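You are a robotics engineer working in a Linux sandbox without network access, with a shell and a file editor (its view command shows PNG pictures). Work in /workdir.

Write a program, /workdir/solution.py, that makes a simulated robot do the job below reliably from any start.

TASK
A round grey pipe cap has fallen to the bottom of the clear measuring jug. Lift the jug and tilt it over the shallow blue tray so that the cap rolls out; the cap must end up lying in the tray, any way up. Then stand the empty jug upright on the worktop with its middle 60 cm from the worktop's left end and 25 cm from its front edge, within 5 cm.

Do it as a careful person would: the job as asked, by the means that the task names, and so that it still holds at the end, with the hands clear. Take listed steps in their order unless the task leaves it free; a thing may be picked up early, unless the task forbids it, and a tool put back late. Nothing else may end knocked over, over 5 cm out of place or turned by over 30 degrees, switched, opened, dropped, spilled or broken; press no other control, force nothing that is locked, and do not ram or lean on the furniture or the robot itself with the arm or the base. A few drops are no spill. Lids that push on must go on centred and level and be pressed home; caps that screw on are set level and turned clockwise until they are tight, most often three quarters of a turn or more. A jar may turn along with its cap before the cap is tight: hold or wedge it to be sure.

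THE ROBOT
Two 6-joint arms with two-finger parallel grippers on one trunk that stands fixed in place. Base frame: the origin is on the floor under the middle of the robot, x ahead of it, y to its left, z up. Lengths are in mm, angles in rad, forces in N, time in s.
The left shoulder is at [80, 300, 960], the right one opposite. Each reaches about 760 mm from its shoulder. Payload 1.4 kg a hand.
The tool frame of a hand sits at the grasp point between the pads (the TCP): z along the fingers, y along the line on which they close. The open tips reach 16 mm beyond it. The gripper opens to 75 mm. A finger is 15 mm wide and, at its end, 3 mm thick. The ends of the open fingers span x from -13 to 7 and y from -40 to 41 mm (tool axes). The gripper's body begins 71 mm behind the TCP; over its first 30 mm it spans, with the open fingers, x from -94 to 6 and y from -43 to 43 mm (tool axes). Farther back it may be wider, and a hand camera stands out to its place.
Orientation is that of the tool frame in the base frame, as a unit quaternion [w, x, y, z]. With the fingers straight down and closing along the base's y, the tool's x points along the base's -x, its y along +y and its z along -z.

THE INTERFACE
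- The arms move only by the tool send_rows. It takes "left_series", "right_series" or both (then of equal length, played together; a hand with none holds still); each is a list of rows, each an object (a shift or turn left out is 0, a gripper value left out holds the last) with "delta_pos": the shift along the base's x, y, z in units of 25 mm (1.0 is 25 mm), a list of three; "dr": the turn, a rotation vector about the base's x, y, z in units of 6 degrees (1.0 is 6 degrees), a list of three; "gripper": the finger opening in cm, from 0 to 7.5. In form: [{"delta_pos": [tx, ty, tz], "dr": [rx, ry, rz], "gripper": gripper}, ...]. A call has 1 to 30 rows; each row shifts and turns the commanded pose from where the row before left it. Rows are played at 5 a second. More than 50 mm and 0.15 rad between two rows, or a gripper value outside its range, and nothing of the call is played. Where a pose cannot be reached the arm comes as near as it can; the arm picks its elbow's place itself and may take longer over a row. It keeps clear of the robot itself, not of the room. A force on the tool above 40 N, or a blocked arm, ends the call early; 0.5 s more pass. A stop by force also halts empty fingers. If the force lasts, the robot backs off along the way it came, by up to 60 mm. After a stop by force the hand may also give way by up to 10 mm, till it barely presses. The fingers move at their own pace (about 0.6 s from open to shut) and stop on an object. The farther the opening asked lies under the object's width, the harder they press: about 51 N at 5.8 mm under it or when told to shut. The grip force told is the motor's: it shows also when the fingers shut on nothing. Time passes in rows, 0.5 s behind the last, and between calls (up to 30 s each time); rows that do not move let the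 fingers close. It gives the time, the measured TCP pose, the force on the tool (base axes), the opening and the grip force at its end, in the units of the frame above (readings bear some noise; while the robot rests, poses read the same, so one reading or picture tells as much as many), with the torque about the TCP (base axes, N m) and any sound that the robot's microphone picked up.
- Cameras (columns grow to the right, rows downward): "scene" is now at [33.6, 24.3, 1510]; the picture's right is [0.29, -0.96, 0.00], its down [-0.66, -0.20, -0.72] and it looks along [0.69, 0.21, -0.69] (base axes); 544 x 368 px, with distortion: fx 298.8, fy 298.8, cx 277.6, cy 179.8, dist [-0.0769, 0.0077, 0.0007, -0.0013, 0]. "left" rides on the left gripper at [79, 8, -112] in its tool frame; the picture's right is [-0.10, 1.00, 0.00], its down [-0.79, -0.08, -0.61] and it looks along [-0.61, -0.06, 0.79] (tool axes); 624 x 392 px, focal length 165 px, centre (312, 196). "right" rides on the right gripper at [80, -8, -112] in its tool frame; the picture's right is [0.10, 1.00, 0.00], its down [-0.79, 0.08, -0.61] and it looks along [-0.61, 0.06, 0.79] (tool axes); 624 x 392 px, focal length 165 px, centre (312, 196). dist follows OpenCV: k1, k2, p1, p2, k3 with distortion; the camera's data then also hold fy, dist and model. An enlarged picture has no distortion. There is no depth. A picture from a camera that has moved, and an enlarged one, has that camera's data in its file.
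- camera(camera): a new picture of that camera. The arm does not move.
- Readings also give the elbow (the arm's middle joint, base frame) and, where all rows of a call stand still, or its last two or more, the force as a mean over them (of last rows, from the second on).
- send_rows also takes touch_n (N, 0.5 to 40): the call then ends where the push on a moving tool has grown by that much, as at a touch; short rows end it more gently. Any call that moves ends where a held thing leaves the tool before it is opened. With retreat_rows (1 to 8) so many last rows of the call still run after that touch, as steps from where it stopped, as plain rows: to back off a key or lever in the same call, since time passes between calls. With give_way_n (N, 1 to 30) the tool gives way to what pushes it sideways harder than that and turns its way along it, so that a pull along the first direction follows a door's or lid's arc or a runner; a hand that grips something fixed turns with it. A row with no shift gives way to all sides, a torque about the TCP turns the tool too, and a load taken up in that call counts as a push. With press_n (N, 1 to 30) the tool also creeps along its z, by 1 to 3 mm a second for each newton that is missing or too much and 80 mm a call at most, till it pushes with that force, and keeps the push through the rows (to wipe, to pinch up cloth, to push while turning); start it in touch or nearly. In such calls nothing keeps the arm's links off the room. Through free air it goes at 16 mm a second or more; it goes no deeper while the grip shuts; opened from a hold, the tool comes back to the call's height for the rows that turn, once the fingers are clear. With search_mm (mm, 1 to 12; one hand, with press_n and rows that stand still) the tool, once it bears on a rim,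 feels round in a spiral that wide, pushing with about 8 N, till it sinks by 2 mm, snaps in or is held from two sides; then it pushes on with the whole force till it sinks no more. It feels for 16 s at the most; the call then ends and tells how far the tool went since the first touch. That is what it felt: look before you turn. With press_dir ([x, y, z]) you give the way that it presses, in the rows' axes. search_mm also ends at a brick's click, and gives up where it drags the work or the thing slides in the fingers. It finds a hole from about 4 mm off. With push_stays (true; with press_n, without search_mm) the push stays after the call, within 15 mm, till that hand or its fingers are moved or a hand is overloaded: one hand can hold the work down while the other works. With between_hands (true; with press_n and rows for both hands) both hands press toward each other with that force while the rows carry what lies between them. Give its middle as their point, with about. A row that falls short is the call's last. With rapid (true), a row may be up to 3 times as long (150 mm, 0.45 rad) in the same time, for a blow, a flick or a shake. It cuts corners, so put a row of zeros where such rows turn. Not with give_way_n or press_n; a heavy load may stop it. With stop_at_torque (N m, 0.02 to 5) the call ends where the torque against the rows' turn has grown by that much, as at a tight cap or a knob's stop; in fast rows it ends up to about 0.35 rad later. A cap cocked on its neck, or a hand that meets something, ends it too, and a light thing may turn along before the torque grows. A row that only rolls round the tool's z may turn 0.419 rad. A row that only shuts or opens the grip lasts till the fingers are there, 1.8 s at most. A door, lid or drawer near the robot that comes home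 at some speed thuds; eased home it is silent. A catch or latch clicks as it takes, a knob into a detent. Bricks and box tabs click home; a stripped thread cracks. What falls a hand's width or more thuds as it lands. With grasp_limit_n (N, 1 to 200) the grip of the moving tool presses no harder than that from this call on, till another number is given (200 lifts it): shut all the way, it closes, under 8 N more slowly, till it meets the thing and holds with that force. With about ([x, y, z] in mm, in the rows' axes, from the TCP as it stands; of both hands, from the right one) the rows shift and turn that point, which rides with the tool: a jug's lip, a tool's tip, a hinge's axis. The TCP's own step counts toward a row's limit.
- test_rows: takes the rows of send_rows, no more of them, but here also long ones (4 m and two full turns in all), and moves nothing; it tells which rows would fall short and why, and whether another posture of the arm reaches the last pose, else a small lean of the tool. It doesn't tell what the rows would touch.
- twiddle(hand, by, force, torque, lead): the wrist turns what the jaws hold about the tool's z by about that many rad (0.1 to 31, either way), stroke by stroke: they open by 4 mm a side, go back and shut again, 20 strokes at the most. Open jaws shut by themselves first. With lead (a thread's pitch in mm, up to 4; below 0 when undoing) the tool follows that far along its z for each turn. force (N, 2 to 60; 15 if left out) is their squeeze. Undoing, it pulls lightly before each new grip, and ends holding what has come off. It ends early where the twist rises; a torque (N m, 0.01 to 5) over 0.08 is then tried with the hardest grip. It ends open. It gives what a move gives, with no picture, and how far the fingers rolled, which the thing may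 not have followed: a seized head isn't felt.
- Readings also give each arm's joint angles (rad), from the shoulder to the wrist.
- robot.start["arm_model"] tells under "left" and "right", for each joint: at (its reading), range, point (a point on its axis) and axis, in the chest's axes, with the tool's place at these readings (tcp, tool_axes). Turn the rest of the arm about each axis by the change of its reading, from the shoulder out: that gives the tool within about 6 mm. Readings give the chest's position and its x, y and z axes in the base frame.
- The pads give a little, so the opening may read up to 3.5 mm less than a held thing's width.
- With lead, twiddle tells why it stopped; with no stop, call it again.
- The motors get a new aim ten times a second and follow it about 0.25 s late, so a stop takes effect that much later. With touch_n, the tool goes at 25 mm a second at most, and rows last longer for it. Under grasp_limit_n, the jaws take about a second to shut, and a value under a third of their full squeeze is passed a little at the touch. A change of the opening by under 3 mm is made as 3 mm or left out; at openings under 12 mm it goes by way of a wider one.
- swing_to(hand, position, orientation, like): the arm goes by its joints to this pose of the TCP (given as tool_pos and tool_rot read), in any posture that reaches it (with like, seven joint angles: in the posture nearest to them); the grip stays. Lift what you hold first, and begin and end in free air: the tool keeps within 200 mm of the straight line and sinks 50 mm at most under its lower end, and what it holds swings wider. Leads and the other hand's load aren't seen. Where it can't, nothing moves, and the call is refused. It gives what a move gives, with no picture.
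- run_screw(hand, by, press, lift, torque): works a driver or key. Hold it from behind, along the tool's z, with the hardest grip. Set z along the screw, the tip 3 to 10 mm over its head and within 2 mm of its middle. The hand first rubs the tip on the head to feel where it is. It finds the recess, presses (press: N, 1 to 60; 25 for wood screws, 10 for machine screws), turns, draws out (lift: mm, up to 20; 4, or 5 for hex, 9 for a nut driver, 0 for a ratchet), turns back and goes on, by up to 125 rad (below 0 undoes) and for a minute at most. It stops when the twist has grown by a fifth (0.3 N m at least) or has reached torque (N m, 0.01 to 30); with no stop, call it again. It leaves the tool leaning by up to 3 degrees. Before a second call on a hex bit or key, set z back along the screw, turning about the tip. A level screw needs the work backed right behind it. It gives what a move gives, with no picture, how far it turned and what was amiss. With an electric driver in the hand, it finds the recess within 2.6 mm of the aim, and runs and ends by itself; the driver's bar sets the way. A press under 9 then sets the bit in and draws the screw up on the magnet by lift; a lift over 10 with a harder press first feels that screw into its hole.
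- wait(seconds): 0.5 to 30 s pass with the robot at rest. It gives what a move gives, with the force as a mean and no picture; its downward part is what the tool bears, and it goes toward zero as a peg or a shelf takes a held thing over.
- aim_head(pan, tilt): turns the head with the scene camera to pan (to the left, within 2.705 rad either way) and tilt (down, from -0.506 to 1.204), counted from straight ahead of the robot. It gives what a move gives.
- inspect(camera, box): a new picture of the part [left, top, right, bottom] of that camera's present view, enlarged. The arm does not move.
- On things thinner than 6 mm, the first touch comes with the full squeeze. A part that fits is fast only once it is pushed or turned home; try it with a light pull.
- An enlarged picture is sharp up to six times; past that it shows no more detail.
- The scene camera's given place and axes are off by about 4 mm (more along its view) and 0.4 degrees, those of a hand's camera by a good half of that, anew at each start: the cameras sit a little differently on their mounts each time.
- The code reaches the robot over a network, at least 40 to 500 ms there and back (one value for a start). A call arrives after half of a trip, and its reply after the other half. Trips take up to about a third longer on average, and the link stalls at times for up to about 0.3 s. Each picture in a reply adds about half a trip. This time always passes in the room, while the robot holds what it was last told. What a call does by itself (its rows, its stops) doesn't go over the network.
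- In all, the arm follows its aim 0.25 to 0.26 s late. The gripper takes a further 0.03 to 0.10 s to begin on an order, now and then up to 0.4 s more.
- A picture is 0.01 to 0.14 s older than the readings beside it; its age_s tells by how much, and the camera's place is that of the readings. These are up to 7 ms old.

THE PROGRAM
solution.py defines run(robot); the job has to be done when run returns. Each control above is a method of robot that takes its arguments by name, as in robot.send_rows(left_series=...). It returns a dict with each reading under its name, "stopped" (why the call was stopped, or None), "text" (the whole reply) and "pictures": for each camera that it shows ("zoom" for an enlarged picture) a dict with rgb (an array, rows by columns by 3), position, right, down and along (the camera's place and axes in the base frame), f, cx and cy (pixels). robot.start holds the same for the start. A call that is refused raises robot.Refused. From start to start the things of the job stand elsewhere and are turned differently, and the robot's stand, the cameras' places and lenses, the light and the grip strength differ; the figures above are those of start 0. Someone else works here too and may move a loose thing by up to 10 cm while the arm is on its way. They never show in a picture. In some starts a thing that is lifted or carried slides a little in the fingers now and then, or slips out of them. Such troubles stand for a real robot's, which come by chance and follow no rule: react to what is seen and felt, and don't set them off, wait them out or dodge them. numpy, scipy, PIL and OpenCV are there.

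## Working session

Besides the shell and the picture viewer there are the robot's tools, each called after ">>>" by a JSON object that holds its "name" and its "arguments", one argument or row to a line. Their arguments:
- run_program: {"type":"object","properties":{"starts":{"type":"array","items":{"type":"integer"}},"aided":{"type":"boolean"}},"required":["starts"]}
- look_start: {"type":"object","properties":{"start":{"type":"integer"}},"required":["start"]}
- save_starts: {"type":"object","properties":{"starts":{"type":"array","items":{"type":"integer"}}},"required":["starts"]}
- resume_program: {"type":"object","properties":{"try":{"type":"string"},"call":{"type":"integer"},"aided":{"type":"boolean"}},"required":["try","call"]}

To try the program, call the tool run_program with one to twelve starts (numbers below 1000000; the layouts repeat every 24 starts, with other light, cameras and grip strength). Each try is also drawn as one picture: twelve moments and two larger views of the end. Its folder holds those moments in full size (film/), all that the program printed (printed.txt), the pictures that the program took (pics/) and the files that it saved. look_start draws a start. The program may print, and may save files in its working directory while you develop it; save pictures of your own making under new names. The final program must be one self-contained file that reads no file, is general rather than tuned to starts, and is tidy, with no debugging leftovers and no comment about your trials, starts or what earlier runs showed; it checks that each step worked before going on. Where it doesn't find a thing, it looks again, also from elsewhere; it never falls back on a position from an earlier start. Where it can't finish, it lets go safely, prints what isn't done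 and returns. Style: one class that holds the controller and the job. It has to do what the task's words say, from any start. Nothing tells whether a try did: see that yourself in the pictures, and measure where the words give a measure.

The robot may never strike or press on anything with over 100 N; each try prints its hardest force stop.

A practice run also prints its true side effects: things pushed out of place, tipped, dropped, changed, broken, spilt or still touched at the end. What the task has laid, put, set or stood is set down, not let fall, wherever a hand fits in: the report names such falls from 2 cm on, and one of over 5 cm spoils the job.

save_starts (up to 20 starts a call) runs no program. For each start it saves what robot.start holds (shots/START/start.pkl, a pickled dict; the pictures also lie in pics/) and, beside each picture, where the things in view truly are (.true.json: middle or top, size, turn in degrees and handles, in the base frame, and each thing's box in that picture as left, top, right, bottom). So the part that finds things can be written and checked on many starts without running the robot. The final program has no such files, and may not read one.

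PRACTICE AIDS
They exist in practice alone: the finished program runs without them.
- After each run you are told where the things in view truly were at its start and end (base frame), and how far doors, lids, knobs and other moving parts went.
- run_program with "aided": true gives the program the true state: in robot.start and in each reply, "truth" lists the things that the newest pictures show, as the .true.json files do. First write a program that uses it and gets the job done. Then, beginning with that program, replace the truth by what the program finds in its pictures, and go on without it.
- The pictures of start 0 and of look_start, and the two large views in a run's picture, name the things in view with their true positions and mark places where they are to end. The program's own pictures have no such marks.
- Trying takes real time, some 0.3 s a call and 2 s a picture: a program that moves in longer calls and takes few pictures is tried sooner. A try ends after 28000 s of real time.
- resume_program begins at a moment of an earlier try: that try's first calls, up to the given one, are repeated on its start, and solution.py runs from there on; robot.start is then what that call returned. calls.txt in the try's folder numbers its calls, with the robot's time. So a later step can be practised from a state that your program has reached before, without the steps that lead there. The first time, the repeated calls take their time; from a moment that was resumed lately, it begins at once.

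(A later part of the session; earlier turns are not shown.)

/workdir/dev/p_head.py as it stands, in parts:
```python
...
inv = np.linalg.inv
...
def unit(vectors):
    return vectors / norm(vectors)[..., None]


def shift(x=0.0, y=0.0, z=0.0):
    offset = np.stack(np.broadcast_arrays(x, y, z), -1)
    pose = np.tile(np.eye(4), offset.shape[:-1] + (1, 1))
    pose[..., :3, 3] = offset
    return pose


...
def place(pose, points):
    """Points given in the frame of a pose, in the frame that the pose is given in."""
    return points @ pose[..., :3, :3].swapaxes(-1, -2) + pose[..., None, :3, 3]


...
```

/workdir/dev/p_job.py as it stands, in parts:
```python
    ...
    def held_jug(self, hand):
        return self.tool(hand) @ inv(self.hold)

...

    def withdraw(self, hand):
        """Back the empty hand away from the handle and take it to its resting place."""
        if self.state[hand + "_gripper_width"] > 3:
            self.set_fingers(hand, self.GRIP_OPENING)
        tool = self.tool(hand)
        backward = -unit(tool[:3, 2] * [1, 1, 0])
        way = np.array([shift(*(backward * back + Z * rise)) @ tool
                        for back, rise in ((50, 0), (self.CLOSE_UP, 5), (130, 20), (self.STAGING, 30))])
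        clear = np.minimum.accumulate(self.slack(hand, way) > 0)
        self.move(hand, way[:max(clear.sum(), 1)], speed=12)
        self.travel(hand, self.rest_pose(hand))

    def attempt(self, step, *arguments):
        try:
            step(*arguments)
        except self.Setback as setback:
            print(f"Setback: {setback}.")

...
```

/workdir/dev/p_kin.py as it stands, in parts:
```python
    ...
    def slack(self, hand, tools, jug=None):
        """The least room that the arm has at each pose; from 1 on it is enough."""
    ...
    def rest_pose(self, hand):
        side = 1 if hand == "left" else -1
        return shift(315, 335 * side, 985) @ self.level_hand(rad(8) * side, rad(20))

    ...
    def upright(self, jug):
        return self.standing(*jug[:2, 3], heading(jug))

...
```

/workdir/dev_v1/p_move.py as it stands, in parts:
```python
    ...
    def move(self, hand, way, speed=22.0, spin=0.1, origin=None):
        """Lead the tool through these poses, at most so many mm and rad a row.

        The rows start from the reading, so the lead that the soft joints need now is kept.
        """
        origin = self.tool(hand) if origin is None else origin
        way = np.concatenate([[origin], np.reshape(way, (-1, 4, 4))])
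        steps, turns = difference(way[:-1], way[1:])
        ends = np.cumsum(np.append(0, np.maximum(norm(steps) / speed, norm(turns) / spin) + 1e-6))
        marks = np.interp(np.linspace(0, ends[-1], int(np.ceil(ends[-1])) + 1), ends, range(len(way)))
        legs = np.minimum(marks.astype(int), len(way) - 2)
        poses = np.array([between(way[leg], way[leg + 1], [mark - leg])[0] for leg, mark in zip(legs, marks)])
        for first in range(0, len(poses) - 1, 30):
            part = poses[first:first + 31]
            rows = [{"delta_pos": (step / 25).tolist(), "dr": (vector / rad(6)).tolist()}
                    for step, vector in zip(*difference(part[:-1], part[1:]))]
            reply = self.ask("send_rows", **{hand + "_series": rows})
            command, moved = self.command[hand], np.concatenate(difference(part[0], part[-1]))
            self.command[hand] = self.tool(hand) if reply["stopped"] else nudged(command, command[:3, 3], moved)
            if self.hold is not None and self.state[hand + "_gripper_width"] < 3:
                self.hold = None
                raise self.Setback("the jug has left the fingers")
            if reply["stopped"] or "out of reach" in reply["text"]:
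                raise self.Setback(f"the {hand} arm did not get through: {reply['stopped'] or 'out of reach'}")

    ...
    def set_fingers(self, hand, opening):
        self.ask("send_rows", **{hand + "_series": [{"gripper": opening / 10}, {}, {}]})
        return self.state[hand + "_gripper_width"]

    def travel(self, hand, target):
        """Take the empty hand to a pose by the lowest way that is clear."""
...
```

>>> {"name": "run_program", "arguments": {
  "starts": [48,49,50,51,54,57],
  "aided": true
}}

```text
start 48: the program ran to its end; ended at 107 s after 98 calls; force stops 0; side effects: none; picture: runs/012_start48/film.png
truly, at the start (base frame, mm): measuring jug middle [530.0, -35.0, 978.0], turned -90.0 degrees; blue parts tray middle [548.0, 166.0, 916.0], turned 5.0 degrees; long worktop top [640.0, -250.0, 906.0], turned -90.0 degrees; pipe end cap middle [530.0, -20.0, 926.0], turned -90.0 degrees; parts tray top [548.0, 166.0, 910.0], turned 5.0 degrees; microfibre cloth middle [588.0, -461.0, 922.0], its own corners [[632.0, -389.0, 909.0], [670.0, -484.0, 913.0], [606.0, -581.0, 922.0], [578.0, -415.0, 931.0]], 43% lying open; far left unit top drawer middle [616.0, 191.0, 759.0], slid to 0.0 (shut 0.0, open 420.0); inner left unit top drawer middle [607.0, -485.0, 759.0], slid to 0.0 (shut 0.0, open 420.0)
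truly, at the end (base frame, mm): measuring jug middle [618.0, -81.0, 978.0], turned -142.0 degrees; blue parts tray middle [549.0, 163.0, 916.0], turned 5.0 degrees; long worktop top [640.0, -250.0, 906.0], turned -90.0 degrees; pipe end cap middle [488.0, 197.0, 931.0], turned 2.0 degrees; parts tray top [549.0, 163.0, 910.0], turned 5.0 degrees; microfibre cloth middle [588.0, -461.0, 922.0], its own corners [[632.0, -389.0, 909.0], [670.0, -484.0, 913.0], [606.0, -581.0, 922.0], [578.0, -415.0, 931.0]], 43% lying open; inner left unit top drawer middle [607.0, -485.0, 759.0], slid to 0.0 (shut 0.0, open 420.0); far left unit top drawer middle [616.0, 191.0, 759.0], slid to 0.0 (shut 0.0, open 420.0)
truly, parts that move: far left unit top drawer slides from 0 (shut) to 420 (open) mm: 0 at the start, 0 to 0 on the way, 0 at the end; inner left unit top drawer slides from 0 (shut) to 420 (open) mm: 0 at the start, 0 to 0 on the way, 0 at the end
GRIP ('left', 1) | Setback: the jug is not where it was. | Setback: the left arm did not get through: out of reach. | GRIP ('left', 1) | The cap is in the tray and the jug at its place.

start 49: the program ran to its end; ended at 118 s after 101 calls; force stops 0; side effects: none; picture: runs/012_start49/film.png
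truly, at the start (base frame, mm): measuring jug middle [530.0, 21.0, 978.0], turned -90.0 degrees; blue parts tray middle [560.0, 232.0, 916.0], turned -157.0 degrees; long worktop top [640.0, -300.0, 906.0], turned -90.0 degrees; pipe end cap middle [530.0, 36.0, 926.0], turned -90.0 degrees; parts tray top [560.0, 232.0, 910.0], turned -157.0 degrees; microfibre cloth middle [588.0, -511.0, 922.0], its own corners [[632.0, -439.0, 909.0], [670.0, -534.0, 913.0], [606.0, -631.0, 922.0], [578.0, -465.0, 931.0]], 43% lying open; far left unit top drawer middle [616.0, 141.0, 759.0], slid to 0.0 (shut 0.0, open 420.0); inner left unit top drawer middle [607.0, -535.0, 759.0], slid to 0.0 (shut 0.0, open 420.0)
truly, at the end (base frame, mm): measuring jug middle [604.0, -132.0, 978.0], turned -147.0 degrees; blue parts tray middle [560.0, 231.0, 916.0], turned -157.0 degrees; long worktop top [640.0, -300.0, 906.0], turned -90.0 degrees; pipe end cap middle [508.0, 246.0, 926.0], turned 177.0 degrees; parts tray top [560.0, 231.0, 910.0], turned -157.0 degrees; microfibre cloth middle [588.0, -511.0, 922.0], its own corners [[632.0, -439.0, 909.0], [670.0, -534.0, 913.0], [606.0, -631.0, 922.0], [578.0, -465.0, 931.0]], 43% lying open; inner left unit top drawer middle [607.0, -535.0, 759.0], slid to 0.0 (shut 0.0, open 420.0); far left unit top drawer middle [616.0, 141.0, 759.0], slid to 0.0 (shut 0.0, open 420.0)
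truly, parts that move: far left unit top drawer slides from 0 (shut) to 420 (open) mm: 0 at the start, 0 to 0 on the way, 0 at the end; inner left unit top drawer slides from 0 (shut) to 420 (open) mm: 0 at the start, 0 to 0 on the way, 0 at the end
GRIP ('left', 1) | Setback: the jug is not where it was. | GRIP ('left', 1) | The cap is in the tray and the jug at its place.

start 50: the program ran to its end; ended at 138 s after 98 calls; force stops 0; side effects: none; picture: runs/012_start50/film.png
truly, at the start (base frame, mm): measuring jug middle [530.0, -122.0, 978.0], turned -90.0 degrees; blue parts tray middle [533.0, 137.0, 916.0], turned 40.0 degrees; long worktop top [640.0, -250.0, 906.0], turned -90.0 degrees; pipe end cap middle [530.0, -107.0, 926.0], turned -90.0 degrees; parts tray top [533.0, 137.0, 910.0], turned 40.0 degrees; microfibre cloth middle [588.0, -461.0, 922.0], its own corners [[632.0, -389.0, 909.0], [670.0, -484.0, 913.0], [606.0, -581.0, 922.0], [578.0, -415.0, 931.0]], 43% lying open; far left unit top drawer middle [616.0, 191.0, 759.0], slid to 0.0 (shut 0.0, open 420.0); inner left unit top drawer middle [607.0, -485.0, 759.0], slid to 0.0 (shut 0.0, open 420.0)
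truly, at the end (base frame, mm): measuring jug middle [633.0, -101.0, 978.0], turned -81.0 degrees; blue parts tray middle [528.0, 142.0, 916.0], turned 43.0 degrees; long worktop top [640.0, -250.0, 906.0], turned -90.0 degrees; pipe end cap middle [544.0, 214.0, 931.0], turned -137.0 degrees; parts tray top [528.0, 142.0, 910.0], turned 43.0 degrees; microfibre cloth middle [588.0, -461.0, 922.0], its own corners [[632.0, -389.0, 909.0], [670.0, -484.0, 913.0], [606.0, -581.0, 922.0], [578.0, -415.0, 931.0]], 43% lying open; far left unit top drawer middle [616.0, 191.0, 759.0], slid to 0.0 (shut 0.0, open 420.0); inner left unit top drawer middle [607.0, -485.0, 759.0], slid to 0.0 (shut 0.0, open 420.0)
truly, parts that move: far left unit top drawer slides from 0 (shut) to 420 (open) mm: 0 at the start, 0 to 0 on the way, 0 at the end; inner left unit top drawer slides from 0 (shut) to 420 (open) mm: 0 at the start, 0 to 0 on the way, 0 at the end
GRIP ('right', 1) | Setback: the jug is not where it was. | GRIP ('right', 1) | The cap is in the tray and the jug at its place.

start 51: the program ran to its end; ended at 112 s after 92 calls; force stops 0; side effects: none; picture: runs/012_start51/film.png
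truly, at the start (base frame, mm): measuring jug middle [435.0, -65.0, 978.0], turned -90.0 degrees; blue parts tray middle [492.0, 235.0, 916.0], turned -115.0 degrees; long worktop top [640.0, -250.0, 906.0], turned -90.0 degrees; pipe end cap middle [435.0, -50.0, 926.0], turned -90.0 degrees; parts tray top [492.0, 235.0, 910.0], turned -115.0 degrees; microfibre cloth middle [588.0, -461.0, 922.0], its own corners [[632.0, -389.0, 909.0], [670.0, -484.0, 913.0], [606.0, -581.0, 922.0], [578.0, -415.0, 931.0]], 43% lying open; far left unit top drawer middle [616.0, 191.0, 759.0], slid to 0.0 (shut 0.0, open 420.0); inner left unit top drawer middle [607.0, -485.0, 759.0], slid to 0.0 (shut 0.0, open 420.0)
truly, at the end (base frame, mm): measuring jug middle [624.0, -101.0, 978.0], turned -137.0 degrees; blue parts tray middle [492.0, 235.0, 916.0], turned -115.0 degrees; long worktop top [640.0, -250.0, 906.0], turned -90.0 degrees; pipe end cap middle [501.0, 252.0, 926.0], turned 125.0 degrees; parts tray top [492.0, 235.0, 910.0], turned -115.0 degrees; microfibre cloth middle [588.0, -461.0, 922.0], its own corners [[632.0, -389.0, 909.0], [670.0, -484.0, 913.0], [606.0, -581.0, 922.0], [578.0, -415.0, 931.0]], 43% lying open; inner left unit top drawer middle [607.0, -485.0, 759.0], slid to 0.0 (shut 0.0, open 420.0); far left unit top drawer middle [616.0, 191.0, 759.0], slid to 0.0 (shut 0.0, open 420.0)
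truly, parts that move: far left unit top drawer slides from 0 (shut) to 420 (open) mm: 0 at the start, 0 to 0 on the way, 0 at the end; inner left unit top drawer slides from 0 (shut) to 420 (open) mm: 0 at the start, 0 to 0 on the way, 0 at the end
GRIP ('left', 1) | Setback: the jug is not where it was. | GRIP ('left', 1) | The cap is in the tray and the jug at its place.

start 54: the program ran to its end; ended at 133 s after 116 calls; force stops 0; side effects: none; picture: runs/012_start54/film.png
truly, at the start (base frame, mm): measuring jug middle [530.0, 56.0, 978.0], turned -90.0 degrees; blue parts tray middle [585.0, 316.0, 916.0], turned -166.0 degrees; long worktop top [640.0, -250.0, 906.0], turned -90.0 degrees; pipe end cap middle [530.0, 71.0, 926.0], turned -90.0 degrees; parts tray top [585.0, 316.0, 910.0], turned -166.0 degrees; microfibre cloth middle [588.0, -461.0, 922.0], its own corners [[632.0, -389.0, 909.0], [670.0, -484.0, 913.0], [606.0, -581.0, 922.0], [578.0, -415.0, 931.0]], 43% lying open; far left unit top drawer middle [616.0, 191.0, 759.0], slid to 0.0 (shut 0.0, open 420.0); inner left unit top drawer middle [607.0, -485.0, 759.0], slid to 0.0 (shut 0.0, open 420.0)
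truly, at the end (base frame, mm): measuring jug middle [612.0, -100.0, 978.0], turned -146.0 degrees; blue parts tray middle [585.0, 316.0, 916.0], turned -166.0 degrees; long worktop top [640.0, -250.0, 906.0], turned -90.0 degrees; pipe end cap middle [577.0, 312.0, 931.0], turned 53.0 degrees; parts tray top [585.0, 316.0, 910.0], turned -166.0 degrees; microfibre cloth middle [588.0, -461.0, 922.0], its own corners [[632.0, -389.0, 909.0], [670.0, -484.0, 913.0], [606.0, -581.0, 922.0], [578.0, -415.0, 931.0]], 43% lying open; inner left unit top drawer middle [607.0, -485.0, 759.0], slid to 0.0 (shut 0.0, open 420.0); far left unit top drawer middle [616.0, 191.0, 759.0], slid to 0.0 (shut 0.0, open 420.0)
truly, parts that move: far left unit top drawer slides from 0 (shut) to 420 (open) mm: 0 at the start, 0 to 0 on the way, 0 at the end; inner left unit top drawer slides from 0 (shut) to 420 (open) mm: 0 at the start, 0 to 0 on the way, 0 at the end; far left unit second drawer slides from 0 (shut) to 420 (open) mm: 0 at the start, 0 to 0 on the way, 0 at the end
GRIP ('left', 1) | Setback: the jug is not where it was. | GRIP ('left', 1) | Setback: the tray has been moved. | The cap is in the tray and the jug at its place.

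start 57: the program ran to its end; ended at 116 s after 101 calls; force stops 0; side effects: none; picture: runs/012_start57/film.png
truly, at the start (base frame, mm): measuring jug middle [530.0, -124.0, 978.0], turned -90.0 degrees; blue parts tray middle [563.0, 114.0, 916.0], turned -54.0 degrees; long worktop top [640.0, -250.0, 906.0], turned -90.0 degrees; pipe end cap middle [530.0, -109.0, 926.0], turned -90.0 degrees; parts tray top [563.0, 114.0, 910.0], turned -54.0 degrees; microfibre cloth middle [588.0, -461.0, 922.0], its own corners [[632.0, -389.0, 909.0], [670.0, -484.0, 913.0], [606.0, -581.0, 922.0], [578.0, -415.0, 931.0]], 43% lying open; far left unit top drawer middle [616.0, 191.0, 759.0], slid to 0.0 (shut 0.0, open 420.0); inner left unit top drawer middle [607.0, -485.0, 759.0], slid to 0.0 (shut 0.0, open 420.0)
truly, at the end (base frame, mm): measuring jug middle [633.0, -102.0, 978.0], turned -81.0 degrees; blue parts tray middle [563.0, 115.0, 916.0], turned -54.0 degrees; long worktop top [640.0, -250.0, 906.0], turned -90.0 degrees; pipe end cap middle [555.0, 189.0, 931.0], turned -145.0 degrees; parts tray top [563.0, 115.0, 910.0], turned -54.0 degrees; microfibre cloth middle [588.0, -461.0, 922.0], its own corners [[632.0, -389.0, 909.0], [670.0, -484.0, 913.0], [606.0, -581.0, 922.0], [578.0, -415.0, 931.0]], 43% lying open; far left unit top drawer middle [616.0, 191.0, 759.0], slid to 0.0 (shut 0.0, open 420.0); inner left unit top drawer middle [607.0, -485.0, 759.0], slid to 0.0 (shut 0.0, open 420.0)
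truly, parts that move: far left unit top drawer slides from 0 (shut) to 420 (open) mm: 0 at the start, 0 to 0 on the way, 0 at the end; inner left unit top drawer slides from 0 (shut) to 420 (open) mm: 0 at the start, 0 to 0 on the way, 0 at the end
GRIP ('right', 1) | Setback: the jug is not where it was. | Setback: the right arm did not get through: out of reach. | GRIP ('right', 1) | The cap is in the tray and the jug at its place.
```

```bash
cd /workdir; python - <<'EOF'
def rep(a,b):
    global s
    assert s.count(a)==1,(s.count(a),a); s=s.replace(a,b)
def section(first,last,new):
    global s
    i=s.index('    def '+first); j=s.index(last,i); s=s[:i]+new+s[j:]
p='dev/p_job.py'; s=open(p).read()
section('withdraw','    def attempt','''    def withdraw(self, hand):
        """Back the empty hand away from the handle and take it to its resting place."""
        if self.state[hand + "_gripper_width"] > 3:
            self.set_fingers(hand, self.GRIP_OPENING)
        tool = self.tool(hand)
        backward = -unit(tool[:3, 2] * [1, 1, 0])
        backs = np.linspace(0, max(self.STAGING - abs((inv(self.jug) @ tool)[1, 3]), 0), 8)
        way = shift(*(backward[:, None] * backs)[:2], 0.3 * np.maximum(backs - self.CLOSE_UP, 0)) @ tool
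        clear = np.minimum.accumulate((self.slack(hand, way) > 0.3) | (backs < 50))
        self.attempt(self.move, hand, way[clear], 12)
        self.travel(hand, self.rest_pose(hand))

''')
open(p,'w').write(s)
p='dev/p_move.py'; s=open(p).read()
rep('''                self.hold = None
''','''                self.jug, self.hold = self.upright(self.held_jug(hand)), None
''')
open(p,'w').write(s)
EOF
./mk.sh dbg.py; python dev/events.py '012*' | cut -c1-200
```

```text
924 ../solution.py
012_start48 h0.24 s0.34 v0.46 T0.62 T0.54 T0.43 sh 0.138 -0.041 p 0.9 0.9 0.6 0.9 0.9 0.9 0.9 lip 9 3 g [1468] Setback: the jug is not where it was. Setback: the left arm did not get through: out of r
012_start49 h0.28 s0.36 v0.49 T0.62 F0.65 T0.68 T0.50 T0.39 sh 0.212 -0.032 p 2.1 2.1 2.2 lip 19 7 g [2020] Setback: the jug is not where it was.
012_start50 h0.24 s0.32 v0.46 T1.00 F0.86 T0.88 T1.00 T0.87 sh 0.165 0.029 p 2.0 2.0 1.9 lip 10 6 g [1316] Setback: the jug is not where it was.
012_start51 h0.29 s0.36 v0.43 T0.93 T0.21 T0.43 sh 0.193 -0.011 p 0.9 0.9 0.9 0.9 0.9 0.9 0.9 lip 15 6 g [1792] Setback: the jug is not where it was. slide@45[1, -6, 22, 1, 2, 1] slide@89[1, -1, 4, -5
012_start54 h0.25 s0.36 v0.50 T0.60 F0.44 T0.50 T0.06 F0.63 T0.39 T0.40 T0.47 sh 0.167 0.179 -0.026 p 2.2 2.2 2.2 2.1 lip 19 15 g [1684] Setback: the jug is not where it was. slide@52[0, -4, 5, -1, 1,
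012_start57 h0.27 s0.32 v0.44 T1.00 F0.95 T0.98 T1.00 T0.74 sh 0.161 -0.032 p 2.3 2.3 1.8 lip 10 2 g [1100] Setback: the jug is not where it was. Setback: the right arm did not get through: out of rea
```

>>> {"name": "run_program", "arguments": {
  "starts": [100,101,102,103,104,105,106,107,108,109,110,111],
  "aided": true
}}

```text
start 100: the program ran to its end; ended at 92 s after 75 calls; force stops 0; side effects: none; picture: runs/013_start100/film.png
truly, at the start (base frame, mm): measuring jug middle [530.0, -153.0, 978.0], turned -90.0 degrees; blue parts tray middle [563.0, 155.0, 916.0], turned 35.0 degrees; long worktop top [640.0, -250.0, 906.0], turned -90.0 degrees; pipe end cap middle [530.0, -138.0, 926.0], turned -90.0 degrees; parts tray top [563.0, 155.0, 910.0], turned 35.0 degrees; microfibre cloth middle [588.0, -461.0, 922.0], its own corners [[632.0, -389.0, 909.0], [670.0, -484.0, 913.0], [606.0, -581.0, 922.0], [578.0, -415.0, 931.0]], 43% lying open; far left unit top drawer middle [616.0, 191.0, 759.0], slid to 0.0 (shut 0.0, open 420.0); inner left unit top drawer middle [607.0, -485.0, 759.0], slid to 0.0 (shut 0.0, open 420.0)
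truly, at the end (base frame, mm): measuring jug middle [630.0, -112.0, 978.0], turned -80.0 degrees; blue parts tray middle [564.0, 154.0, 916.0], turned 35.0 degrees; long worktop top [640.0, -250.0, 906.0], turned -90.0 degrees; pipe end cap middle [537.0, 176.0, 926.0], turned 142.0 degrees; parts tray top [564.0, 154.0, 910.0], turned 35.0 degrees; microfibre cloth middle [588.0, -461.0, 922.0], its own corners [[632.0, -389.0, 909.0], [670.0, -484.0, 913.0], [606.0, -581.0, 922.0], [578.0, -415.0, 931.0]], 43% lying open; far left unit top drawer middle [616.0, 191.0, 759.0], slid to 0.0 (shut 0.0, open 420.0); inner left unit top drawer middle [607.0, -485.0, 759.0], slid to 0.0 (shut 0.0, open 420.0)
truly, parts that move: far left unit top drawer slides from 0 (shut) to 420 (open) mm: 0 at the start, 0 to 0 on the way, 0 at the end; inner left unit top drawer slides from 0 (shut) to 420 (open) mm: 0 at the start, 0 to 0 on the way, 0 at the end
GRIP ('right', 1) | The cap is in the tray and the jug at its place.

start 101: the program ran to its end; ended at 113 s after 78 calls; force stops 0; side effects: none; picture: runs/013_start101/film.png
truly, at the start (base frame, mm): measuring jug middle [498.0, -165.0, 978.0], turned -90.0 degrees; blue parts tray middle [490.0, 45.0, 916.0], turned 94.0 degrees; long worktop top [640.0, -350.0, 906.0], turned -90.0 degrees; pipe end cap middle [498.0, -150.0, 926.0], turned -90.0 degrees; parts tray top [490.0, 45.0, 910.0], turned 94.0 degrees; microfibre cloth middle [588.0, -561.0, 922.0], its own corners [[632.0, -489.0, 909.0], [670.0, -584.0, 913.0], [606.0, -681.0, 922.0], [578.0, -515.0, 931.0]], 43% lying open; far left unit top drawer middle [616.0, 91.0, 759.0], slid to 0.0 (shut 0.0, open 420.0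); inner left unit top drawer middle [607.0, -585.0, 759.0], slid to 0.0 (shut 0.0, open 420.0)
truly, at the end (base frame, mm): measuring jug middle [638.0, -194.0, 978.0], turned -45.0 degrees; blue parts tray middle [499.0, 47.0, 916.0], turned 95.0 degrees; long worktop top [640.0, -350.0, 906.0], turned -90.0 degrees; pipe end cap middle [463.0, 79.0, 931.0], turned -159.0 degrees; parts tray top [499.0, 47.0, 910.0], turned 95.0 degrees; microfibre cloth middle [588.0, -561.0, 922.0], its own corners [[632.0, -489.0, 909.0], [670.0, -584.0, 913.0], [606.0, -681.0, 922.0], [578.0, -515.0, 931.0]], 43% lying open; inner left unit top drawer middle [607.0, -585.0, 759.0], slid to 0.0 (shut 0.0, open 420.0); far left unit top drawer middle [616.0, 91.0, 759.0], slid to 0.0 (shut 0.0, open 420.0)
truly, parts that move: far left unit top drawer slides from 0 (shut) to 420 (open) mm: 0 at the start, 0 to 0 on the way, 0 at the end; inner left unit top drawer slides from 0 (shut) to 420 (open) mm: 0 at the start, 0 to 0 on the way, 0 at the end
GRIP ('right', 1) | The cap is in the tray and the jug at its place.

start 102: the program ran to its end; ended at 100 s after 74 calls; force stops 0; side effects: none; picture: runs/013_start102/film.png
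truly, at the start (base frame, mm): measuring jug middle [530.0, 56.0, 978.0], turned -90.0 degrees; blue parts tray middle [585.0, 316.0, 916.0], turned -166.0 degrees; long worktop top [640.0, -250.0, 906.0], turned -90.0 degrees; pipe end cap middle [530.0, 71.0, 926.0], turned -90.0 degrees; parts tray top [585.0, 316.0, 910.0], turned -166.0 degrees; microfibre cloth middle [588.0, -461.0, 922.0], its own corners [[632.0, -389.0, 909.0], [670.0, -484.0, 913.0], [606.0, -581.0, 922.0], [578.0, -415.0, 931.0]], 43% lying open; far left unit top drawer middle [616.0, 191.0, 759.0], slid to 0.0 (shut 0.0, open 420.0); inner left unit top drawer middle [607.0, -485.0, 759.0], slid to 0.0 (shut 0.0, open 420.0)
truly, at the end (base frame, mm): measuring jug middle [619.0, -99.0, 978.0], turned -147.0 degrees; blue parts tray middle [585.0, 316.0, 916.0], turned -166.0 degrees; long worktop top [640.0, -250.0, 906.0], turned -90.0 degrees; pipe end cap middle [514.0, 335.0, 931.0], turned 108.0 degrees; parts tray top [585.0, 316.0, 910.0], turned -166.0 degrees; microfibre cloth middle [588.0, -461.0, 922.0], its own corners [[632.0, -389.0, 909.0], [670.0, -484.0, 913.0], [606.0, -581.0, 922.0], [578.0, -415.0, 931.0]], 43% lying open; inner left unit top drawer middle [607.0, -485.0, 759.0], slid to 0.0 (shut 0.0, open 420.0); far left unit top drawer middle [616.0, 191.0, 759.0], slid to 0.0 (shut 0.0, open 420.0)
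truly, parts that move: far left unit top drawer slides from 0 (shut) to 420 (open) mm: 0 at the start, 0 to 0 on the way, 0 at the end; inner left unit top drawer slides from 0 (shut) to 420 (open) mm: 0 at the start, 0 to 0 on the way, 0 at the end
GRIP ('left', 1) | The cap is in the tray and the jug at its place.

start 103: the program ran to its end; ended at 103 s after 73 calls; force stops 0; side effects: none; picture: runs/013_start103/film.png
truly, at the start (base frame, mm): measuring jug middle [530.0, 87.0, 978.0], turned -90.0 degrees; blue parts tray middle [572.0, 320.0, 916.0], turned 3.0 degrees; long worktop top [640.0, -250.0, 906.0], turned -90.0 degrees; pipe end cap middle [530.0, 102.0, 926.0], turned -90.0 degrees; parts tray top [572.0, 320.0, 910.0], turned 3.0 degrees; microfibre cloth middle [588.0, -461.0, 922.0], its own corners [[632.0, -389.0, 909.0], [670.0, -484.0, 913.0], [606.0, -581.0, 922.0], [578.0, -415.0, 931.0]], 43% lying open; far left unit top drawer middle [616.0, 191.0, 759.0], slid to 0.0 (shut 0.0, open 420.0); inner left unit top drawer middle [607.0, -485.0, 759.0], slid to 0.0 (shut 0.0, open 420.0)
truly, at the end (base frame, mm): measuring jug middle [627.0, -96.0, 978.0], turned -147.0 degrees; blue parts tray middle [571.0, 321.0, 916.0], turned 3.0 degrees; long worktop top [640.0, -250.0, 906.0], turned -90.0 degrees; pipe end cap middle [535.0, 329.0, 931.0], turned -91.0 degrees; parts tray top [571.0, 321.0, 910.0], turned 3.0 degrees; microfibre cloth middle [588.0, -461.0, 922.0], its own corners [[632.0, -389.0, 909.0], [670.0, -484.0, 913.0], [606.0, -581.0, 922.0], [578.0, -415.0, 931.0]], 43% lying open; inner left unit top drawer middle [607.0, -485.0, 759.0], slid to 0.0 (shut 0.0, open 420.0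); far left unit top drawer middle [616.0, 191.0, 759.0], slid to 0.0 (shut 0.0, open 420.0)
truly, parts that move: far left unit top drawer slides from 0 (shut) to 420 (open) mm: 0 at the start, 0 to 0 on the way, 0 at the end; inner left unit top drawer slides from 0 (shut) to 420 (open) mm: 0 at the start, 0 to 0 on the way, 0 at the end
GRIP ('left', 1) | The cap is in the tray and the jug at its place.

start 104: the program ran to its end; ended at 102 s after 81 calls; force stops 0; side effects: none; picture: runs/013_start104/film.png
truly, at the start (base frame, mm): measuring jug middle [530.0, 56.0, 978.0], turned -90.0 degrees; blue parts tray middle [646.0, 291.0, 916.0], turned -38.0 degrees; long worktop top [640.0, -300.0, 906.0], turned -90.0 degrees; pipe end cap middle [530.0, 71.0, 926.0], turned -90.0 degrees; parts tray top [646.0, 291.0, 910.0], turned -38.0 degrees; microfibre cloth middle [588.0, -511.0, 922.0], its own corners [[632.0, -439.0, 909.0], [670.0, -534.0, 913.0], [606.0, -631.0, 922.0], [578.0, -465.0, 931.0]], 43% lying open; far left unit top drawer middle [616.0, 141.0, 759.0], slid to 0.0 (shut 0.0, open 420.0); inner left unit top drawer middle [607.0, -535.0, 759.0], slid to 0.0 (shut 0.0, open 420.0)
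truly, at the end (base frame, mm): measuring jug middle [618.0, -134.0, 978.0], turned -147.0 degrees; blue parts tray middle [648.0, 290.0, 916.0], turned -38.0 degrees; long worktop top [640.0, -300.0, 906.0], turned -90.0 degrees; pipe end cap middle [584.0, 300.0, 931.0], turned 29.0 degrees; parts tray top [648.0, 290.0, 910.0], turned -38.0 degrees; microfibre cloth middle [588.0, -511.0, 922.0], its own corners [[632.0, -439.0, 909.0], [670.0, -534.0, 913.0], [606.0, -631.0, 922.0], [578.0, -465.0, 931.0]], 43% lying open; inner left unit top drawer middle [607.0, -535.0, 759.0], slid to 0.0 (shut 0.0, open 420.0); far left unit top drawer middle [616.0, 141.0, 759.0], slid to 0.0 (shut 0.0, open 420.0)
truly, parts that move: far left unit top drawer slides from 0 (shut) to 420 (open) mm: 0 at the start, 0 to 0 on the way, 0 at the end; inner left unit top drawer slides from 0 (shut) to 420 (open) mm: 0 at the start, 0 to 0 on the way, 0 at the end; far left unit second drawer slides from 0 (shut) to 420 (open) mm: 0 at the start, 0 to 0 on the way, 0 at the end
GRIP ('left', 1) | The cap is in the tray and the jug at its place.

start 105: the program ran to its end; ended at 106 s after 76 calls; force stops 0; side effects: none; picture: runs/013_start105/film.png
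truly, at the start (base frame, mm): measuring jug middle [530.0, -124.0, 978.0], turned -90.0 degrees; blue parts tray middle [563.0, 114.0, 916.0], turned -54.0 degrees; long worktop top [640.0, -250.0, 906.0], turned -90.0 degrees; pipe end cap middle [530.0, -109.0, 926.0], turned -90.0 degrees; parts tray top [563.0, 114.0, 910.0], turned -54.0 degrees; microfibre cloth middle [588.0, -461.0, 922.0], its own corners [[632.0, -389.0, 909.0], [670.0, -484.0, 913.0], [606.0, -581.0, 922.0], [578.0, -415.0, 931.0]], 43% lying open; far left unit top drawer middle [616.0, 191.0, 759.0], slid to 0.0 (shut 0.0, open 420.0); inner left unit top drawer middle [607.0, -485.0, 759.0], slid to 0.0 (shut 0.0, open 420.0)
truly, at the end (base frame, mm): measuring jug middle [630.0, -100.0, 978.0], turned -91.0 degrees; blue parts tray middle [563.0, 114.0, 916.0], turned -54.0 degrees; long worktop top [640.0, -250.0, 906.0], turned -90.0 degrees; pipe end cap middle [560.0, 181.0, 931.0], turned -145.0 degrees; parts tray top [563.0, 114.0, 910.0], turned -54.0 degrees; microfibre cloth middle [588.0, -461.0, 922.0], its own corners [[632.0, -389.0, 909.0], [670.0, -484.0, 913.0], [606.0, -581.0, 922.0], [578.0, -415.0, 931.0]], 43% lying open; far left unit top drawer middle [616.0, 191.0, 759.0], slid to 0.0 (shut 0.0, open 420.0); inner left unit top drawer middle [607.0, -485.0, 759.0], slid to 0.0 (shut 0.0, open 420.0)
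truly, parts that move: far left unit top drawer slides from 0 (shut) to 420 (open) mm: 0 at the start, 0 to 0 on the way, 0 at the end; inner left unit top drawer slides from 0 (shut) to 420 (open) mm: 0 at the start, 0 to 0 on the way, 0 at the end
GRIP ('right', 1) | The cap is in the tray and the jug at its place.

start 106: the program ran to its end; ended at 207 s after 149 calls; force stops 0; side effects: none; picture: runs/013_start106/film.png
truly, at the start (base frame, mm): measuring jug middle [530.0, -181.0, 978.0], turned -90.0 degrees; blue parts tray middle [600.0, 148.0, 916.0], turned 78.0 degrees; long worktop top [640.0, -300.0, 906.0], turned -90.0 degrees; pipe end cap middle [530.0, -166.0, 926.0], turned -90.0 degrees; parts tray top [600.0, 148.0, 910.0], turned 78.0 degrees; microfibre cloth middle [588.0, -511.0, 922.0], its own corners [[632.0, -439.0, 909.0], [670.0, -534.0, 913.0], [606.0, -631.0, 922.0], [578.0, -465.0, 931.0]], 43% lying open; far left unit top drawer middle [616.0, 141.0, 759.0], slid to 0.0 (shut 0.0, open 420.0); inner left unit top drawer middle [607.0, -535.0, 759.0], slid to 0.0 (shut 0.0, open 420.0)
truly, at the end (base frame, mm): measuring jug middle [633.0, -147.0, 978.0], turned -116.0 degrees; blue parts tray middle [600.0, 148.0, 916.0], turned 78.0 degrees; long worktop top [640.0, -300.0, 906.0], turned -90.0 degrees; pipe end cap middle [607.0, 168.0, 926.0], turned 99.0 degrees; parts tray top [600.0, 148.0, 910.0], turned 78.0 degrees; microfibre cloth middle [588.0, -511.0, 922.0], its own corners [[632.0, -439.0, 909.0], [670.0, -534.0, 913.0], [606.0, -631.0, 922.0], [578.0, -465.0, 931.0]], 43% lying open; inner left unit top drawer middle [607.0, -535.0, 759.0], slid to 0.0 (shut 0.0,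 open 420.0); far left unit top drawer middle [616.0, 141.0, 759.0], slid to 0.0 (shut 0.0, open 420.0)
truly, parts that move: far left unit top drawer slides from 0 (shut) to 420 (open) mm: 0 at the start, 0 to 0 on the way, 0 at the end; inner left unit top drawer slides from 0 (shut) to 420 (open) mm: 0 at the start, 0 to 0 on the way, 0 at the end
GRIP ('right', 1) | GRIP ('left', 1) | GRIP ('right', 1) | The cap is in the tray and the jug at its place.

start 107: the program ran to its end; ended at 99 s after 72 calls; force stops 0; side effects: none; picture: runs/013_start107/film.png
truly, at the start (base frame, mm): measuring jug middle [473.0, -15.0, 978.0], turned -90.0 degrees; blue parts tray middle [495.0, 236.0, 916.0], turned -146.0 degrees; long worktop top [640.0, -200.0, 906.0], turned -90.0 degrees; pipe end cap middle [473.0, 0.0, 926.0], turned -90.0 degrees; parts tray top [495.0, 236.0, 910.0], turned -146.0 degrees; microfibre cloth middle [588.0, -411.0, 922.0], its own corners [[632.0, -339.0, 909.0], [670.0, -434.0, 913.0], [606.0, -531.0, 922.0], [578.0, -365.0, 931.0]], 43% lying open; far left unit top drawer middle [616.0, 241.0, 759.0], slid to 0.0 (shut 0.0, open 420.0); inner left unit top drawer middle [607.0, -435.0, 759.0], slid to 0.0 (shut 0.0, open 420.0); far left unit second drawer middle [615.0, 241.0, 565.0], slid to 0.0 (shut 0.0, open 420.0)
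truly, at the end (base frame, mm): measuring jug middle [612.0, -51.0, 978.0], turned -131.0 degrees; blue parts tray middle [495.0, 237.0, 916.0], turned -146.0 degrees; long worktop top [640.0, -200.0, 906.0], turned -90.0 degrees; pipe end cap middle [527.0, 299.0, 931.0], turned 37.0 degrees; parts tray top [495.0, 237.0, 910.0], turned -146.0 degrees; microfibre cloth middle [588.0, -411.0, 922.0], its own corners [[632.0, -339.0, 909.0], [670.0, -434.0, 913.0], [606.0, -531.0, 922.0], [578.0, -365.0, 931.0]], 43% lying open; inner left unit top drawer middle [607.0, -435.0, 759.0], slid to 0.0 (shut 0.0, open 420.0); far left unit top drawer middle [616.0, 241.0, 759.0], slid to 0.0 (shut 0.0, open 420.0)
truly, parts that move: far left unit top drawer slides from 0 (shut) to 420 (open) mm: 0 at the start, 0 to 0 on the way, 0 at the end; inner left unit top drawer slides from 0 (shut) to 420 (open) mm: 0 at the start, 0 to 0 on the way, 0 at the end; far left unit second drawer slides from 0 (shut) to 420 (open) mm: 0 at the start, 0 to 0 on the way, 0 at the end
GRIP ('left', 1) | The cap is in the tray and the jug at its place.

start 108: the program ran to its end; ended at 171 s after 154 calls; force stops 0; side effects: none; picture: runs/013_start108/film.png
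truly, at the start (base frame, mm): measuring jug middle [477.0, -115.0, 978.0], turned -90.0 degrees; blue parts tray middle [499.0, 227.0, 916.0], turned -12.0 degrees; long worktop top [690.0, -300.0, 906.0], turned -90.0 degrees; pipe end cap middle [477.0, -100.0, 926.0], turned -90.0 degrees; parts tray top [499.0, 227.0, 910.0], turned -12.0 degrees; microfibre cloth middle [638.0, -511.0, 922.0], its own corners [[682.0, -439.0, 909.0], [720.0, -534.0, 913.0], [656.0, -631.0, 922.0], [628.0, -465.0, 931.0]], 43% lying open; far left unit top drawer middle [666.0, 141.0, 759.0], slid to 0.0 (shut 0.0, open 420.0); inner left unit top drawer middle [657.0, -535.0, 759.0], slid to 0.0 (shut 0.0, open 420.0)
truly, at the end (base frame, mm): measuring jug middle [680.0, -153.0, 978.0], turned -95.0 degrees; blue parts tray middle [499.0, 227.0, 916.0], turned -12.0 degrees; long worktop top [690.0, -300.0, 906.0], turned -90.0 degrees; pipe end cap middle [505.0, 267.0, 931.0], turned 167.0 degrees; parts tray top [499.0, 227.0, 910.0], turned -12.0 degrees; microfibre cloth middle [638.0, -511.0, 922.0], its own corners [[682.0, -439.0, 909.0], [720.0, -534.0, 913.0], [656.0, -631.0, 922.0], [628.0, -465.0, 931.0]], 43% lying open
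truly, parts that move: far left unit top drawer slides from 0 (shut) to 420 (open) mm: 0 at the start, 0 to 0 on the way, 0 at the end; inner left unit top drawer slides from 0 (shut) to 420 (open) mm: 0 at the start, 0 to 0 on the way, 0 at the end
GRIP ('right', 1) | GRIP ('left', 1) | GRIP ('right', 1) | The cap is in the tray and the jug at its place.

start 109: the program ran to its end; ended at 11 s after 11 calls; force stops 0; side effects: none; picture: runs/013_start109/film.png
truly, at the start (base frame, mm): measuring jug middle [455.0, -165.0, 978.0], turned -90.0 degrees; blue parts tray middle [547.0, 120.0, 916.0], turned -49.0 degrees; long worktop top [640.0, -350.0, 906.0], turned -90.0 degrees; pipe end cap middle [455.0, -150.0, 926.0], turned -90.0 degrees; parts tray top [547.0, 120.0, 910.0], turned -49.0 degrees; microfibre cloth middle [588.0, -561.0, 922.0], its own corners [[632.0, -489.0, 909.0], [670.0, -584.0, 913.0], [606.0, -681.0, 922.0], [578.0, -515.0, 931.0]], 43% lying open; far left unit top drawer middle [616.0, 91.0, 759.0], slid to 0.0 (shut 0.0, open 420.0); inner left unit top drawer middle [607.0, -585.0, 759.0], slid to 0.0 (shut 0.0, open 420.0)
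truly, at the end (base frame, mm): measuring jug middle [455.0, -165.0, 978.0], turned -90.0 degrees; blue parts tray middle [547.0, 120.0, 916.0], turned -49.0 degrees; long worktop top [640.0, -350.0, 906.0], turned -90.0 degrees; pipe end cap middle [455.0, -150.0, 926.0], turned -90.0 degrees; parts tray top [547.0, 120.0, 910.0], turned -49.0 degrees; microfibre cloth middle [588.0, -561.0, 922.0], its own corners [[632.0, -489.0, 909.0], [670.0, -584.0, 913.0], [606.0, -681.0, 922.0], [578.0, -515.0, 931.0]], 43% lying open
truly, parts that move: far left unit top drawer slides from 0 (shut) to 420 (open) mm: 0 at the start, 0 to 0 on the way, 0 at the end; inner left unit top drawer slides from 0 (shut) to 420 (open) mm: 0 at the start, 0 to 0 on the way, 0 at the end
Not done: the jug's handle is out of reach.

start 110: the program ran to its end; ended at 195 s after 169 calls; force stops 0; side effects: none; picture: runs/013_start110/film.png
truly, at the start (base frame, mm): measuring jug middle [562.0, -165.0, 978.0], turned -90.0 degrees; blue parts tray middle [575.0, 198.0, 916.0], turned -54.0 degrees; long worktop top [740.0, -350.0, 906.0], turned -90.0 degrees; pipe end cap middle [562.0, -150.0, 926.0], turned -90.0 degrees; parts tray top [575.0, 198.0, 910.0], turned -54.0 degrees; microfibre cloth middle [688.0, -561.0, 922.0], its own corners [[732.0, -489.0, 909.0], [770.0, -584.0, 913.0], [706.0, -681.0, 922.0], [678.0, -515.0, 931.0]], 43% lying open; far left unit top drawer middle [716.0, 91.0, 759.0], slid to 0.0 (shut 0.0, open 420.0); inner left unit top drawer middle [707.0, -585.0, 759.0], slid to 0.0 (shut 0.0, open 420.0)
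truly, at the end (base frame, mm): measuring jug middle [731.0, -207.0, 978.0], turned -101.0 degrees; blue parts tray middle [576.0, 198.0, 916.0], turned -54.0 degrees; long worktop top [740.0, -350.0, 906.0], turned -90.0 degrees; pipe end cap middle [566.0, 271.0, 932.0], turned 85.0 degrees; parts tray top [576.0, 198.0, 910.0], turned -54.0 degrees; microfibre cloth middle [688.0, -561.0, 922.0], its own corners [[732.0, -489.0, 909.0], [770.0, -584.0, 913.0], [706.0, -681.0, 922.0], [678.0, -515.0, 931.0]], 43% lying open
truly, parts that move: far left unit top drawer slides from 0 (shut) to 420 (open) mm: 0 at the start, 0 to 0 on the way, 0 at the end; inner left unit top drawer slides from 0 (shut) to 420 (open) mm: 0 at the start, 0 to 0 on the way, 0 at the end
GRIP ('right', 1) | GRIP ('left', 1) | GRIP ('right', 1) | Setback: the jug is not where it was. | GRIP ('right', 1) | The cap is in the tray and the jug at its place.

start 111: the program ran to its end; ended at 137 s after 105 calls; force stops 0; side effects: none; picture: runs/013_start111/film.png
truly, at the start (base frame, mm): measuring jug middle [530.0, 15.0, 978.0], turned -90.0 degrees; blue parts tray middle [596.0, 203.0, 916.0], turned 1.0 degrees; long worktop top [640.0, -300.0, 906.0], turned -90.0 degrees; pipe end cap middle [530.0, 30.0, 926.0], turned -90.0 degrees; parts tray top [596.0, 203.0, 910.0], turned 1.0 degrees; microfibre cloth middle [588.0, -511.0, 922.0], its own corners [[632.0, -439.0, 909.0], [670.0, -534.0, 913.0], [606.0, -631.0, 922.0], [578.0, -465.0, 931.0]], 43% lying open; far left unit top drawer middle [616.0, 141.0, 759.0], slid to 0.0 (shut 0.0, open 420.0); inner left unit top drawer middle [607.0, -535.0, 759.0], slid to 0.0 (shut 0.0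, open 420.0)
truly, at the end (base frame, mm): measuring jug middle [628.0, -150.0, 978.0], turned -99.0 degrees; blue parts tray middle [596.0, 204.0, 916.0], turned 0.0 degrees; long worktop top [640.0, -300.0, 906.0], turned -90.0 degrees; pipe end cap middle [578.0, 232.0, 926.0], turned -131.0 degrees; parts tray top [596.0, 204.0, 910.0], turned 0.0 degrees; microfibre cloth middle [588.0, -511.0, 922.0], its own corners [[632.0, -439.0, 909.0], [670.0, -534.0, 913.0], [606.0, -631.0, 922.0], [578.0, -465.0, 931.0]], 43% lying open; inner left unit top drawer middle [607.0, -535.0, 759.0], slid to 0.0 (shut 0.0, open 420.0); far left unit top drawer middle [616.0, 141.0, 759.0], slid to 0.0 (shut 0.0, open 420.0)
truly, parts that move: far left unit top drawer slides from 0 (shut) to 420 (open) mm: 0 at the start, 0 to 0 on the way, 0 at the end; inner left unit top drawer slides from 0 (shut) to 420 (open) mm: 0 at the start, 0 to 0 on the way, 0 at the end
GRIP ('left', 1) | GRIP ('right', 1) | The cap is in the tray and the jug at its place.
```

```bash
cd /workdir; cat runs/013_start109/log.txt; python dev/events.py '013*' | cut -c1-210; grep -B6 -A4 Setback runs/013_start110/log.txt | cut -c1-170; grep -B2 -A2 "^45" runs/012_start51/log.txt | cut -c1-170
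```

```text
8 survey jug [ 441.6 -148.8] -89 (0.51) tray [533.  116.5] 131 (0.95) goal [ 618.5 -204.2] grey 0  | J 455,-165,978/-90/0 C 455,-150,926/-90/0 T 547,120,916/-49/0
Not done: the jug's handle is out of reach.
013_start100 h0.26 s0.33 v0.46 T0.96 T0.97 T0.78 sh 0.132 -0.081 p 1.3 lip 17 7 g [1928] 
013_start101 h0.25 s0.33 v0.45 T0.98 T0.99 T0.89 sh 0.203 -0.032 p 2.2 lip 25 5 g [1516] slide@40[1, -4, 9, 2, 2, 0] slide@49[0, -3, 4, -1, 0, 0] slide@91[0, -1, 6, -2, 0, 0]
013_start102 h0.28 s0.34 v0.48 T0.60 T0.34 T0.47 sh 0.189 -0.046 p 2.3 lip 20 10 g [1844] 
013_start103 h0.26 s0.32 v0.50 T0.57 T0.32 T0.49 sh 0.171 -0.042 p 2.0 lip 19 10 g [2092] 
013_start104 h0.26 s0.33 v0.48 T0.99 T0.20 T0.44 sh 0.156 -0.056 p 2.1 lip 22 3 g [1788] 
013_start105 h0.27 s0.34 v0.48 T1.00 T0.99 T0.72 sh 0.154 -0.047 p 1.5 lip 17 4 g [1292] 
013_start106 h0.31 s0.36 v0.48 T1.00 T1.00 T0.78 T0.48 sh 0.198 -0.042 p 0.4 1.0 lip 18 8 g [1848] 
013_start107 h0.26 s0.37 v0.51 T0.56 T0.31 T0.40 sh 0.194 -0.004 p 2.0 lip 15 10 g [1168] 
013_start108 h0.26 s0.36 v0.47 T1.00 T0.66 T0.42 T0.41 sh 0.202 -0.003 p 0.3 1.5 lip 15 5 g [1148] 
013_start109 h0.00 s0.00 v0.51  sh  p  lip  g [0] Not done: the jug's handle is out of reach.
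013_start110 h0.28 s0.35 v0.46 T0.99 T0.86 T0.43 T0.41 sh 0.201 -0.034 p -0.2 1.7 lip 20 9 g [1424] Setback: the jug is not where it was. moved@148[92.0, -2.0, -1.0]
013_start111 h0.24 s0.31 v0.44 T0.67 T0.50 T0.46 sh 0.172 -0.006 p 2.3 lip 23 9 g [1620] 
118 hold 0.28 [94.6  2.8 67.8 23.3 -2.1  2.2]  w 9.4 tilt 1 lip 171 err [-4.  0. -1.] | J 560,-16,1006/-97/1 C 566,271,932/85/139 T 576,198,916/-54/0
122   let_go lead -2  w 9.4 tilt 1 lip 143 err [-4. -0. -1.] | J 561,-17,979/-97/1 C 566,271,932/85/139 T 576,198,916/-54/0
128   withdraw lead 9  | J 562,-17,978/-96/0 C 566,271,932/85/139 T 576,198,916/-54/0
132 survey jug [560.6  -4.1] -95 (0.51) tray [574.9 195.3] 125 (0.91) goal [ 728.4 -198.2] grey 1428  | J 562,-17,978/-96/0 C 566,271,932/85/139 T 576,198,916/-54/0
GRIP ('right', 1)
139 sight 0.44 [ 111.1 -162.3   89.9   21.8   -5.4   -0. ] drift -10 [ 1.5 -0.5]  | J 562,-17,978/-96/0 C 566,271,932/85/139 T 576,198,916/-54/0
Setback: the jug is not where it was.
145   withdraw lead 9  | J 654,-19,978/-97/0 C 566,271,932/85/139 T 576,198,916/-54/0
148 survey jug [653.3  -5.5] -96 (0.48) tray [575.  195.1] 126 (0.91) goal [ 728.4 -198.2] grey 1392  | J 654,-19,978/-97/0 C 566,271,932/85/139 T 576,198,916/-54/0
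GRIP ('right', 1)
155 sight 0.46 [ 109.3 -163.1   99.    24.9   -3.8   -0.1] drift -5 [1.4 0.9]  | J 654,-19,978/-97/0 C 566,271,932/85/139 T 576,198,916/-54/0
41 sight 0.36 [97.6  1.6 69.5 23.  -0.9 -0.7] drift -18 [2.8 1.3]  | J 435,-65,978/-90/0 C 435,-50,926/-90/0 T 492,235,916/-115/0
43 hold 0.31 [96.2  2.8 68.2 23.1 -2.6  1.8]  w 9.4 tilt 1 lip 144 err [-12.  -5.   0.] | J 435,-64,979/-90/1 C 435,-50,927/-90/1 T 492,235,916/-115/0
45 hold 0.29 [96.9 -3.6 89.8 24.4 -0.5  3. ]  w 9.4 tilt 2 lip 145 err [-11.  -5.   0.] | J 436,-68,981/-86/1 C 434,-53,928/-86/1 T 492,235,916/-115/0
45 hold 0.32 [96.8 -5.3 90.2 24.2  0.3  3. ]  w 9.4 tilt 2 lip 145 err [-11.  -5.  -0.] | J 436,-68,981/-86/1 C 434,-54,928/-86/1 T 492,235,916/-115/0
45 tray True 0.93 [490.1 230.4]  w 9.4 tilt 2 lip 145 err [-11.  -5.  -0.] | J 436,-68,981/-86/1 C 434,-54,928/-86/1 T 492,235,916/-115/0
OFFSET -52.661064481138006 -41.35180851976132
   pour 0.9 280 280
```

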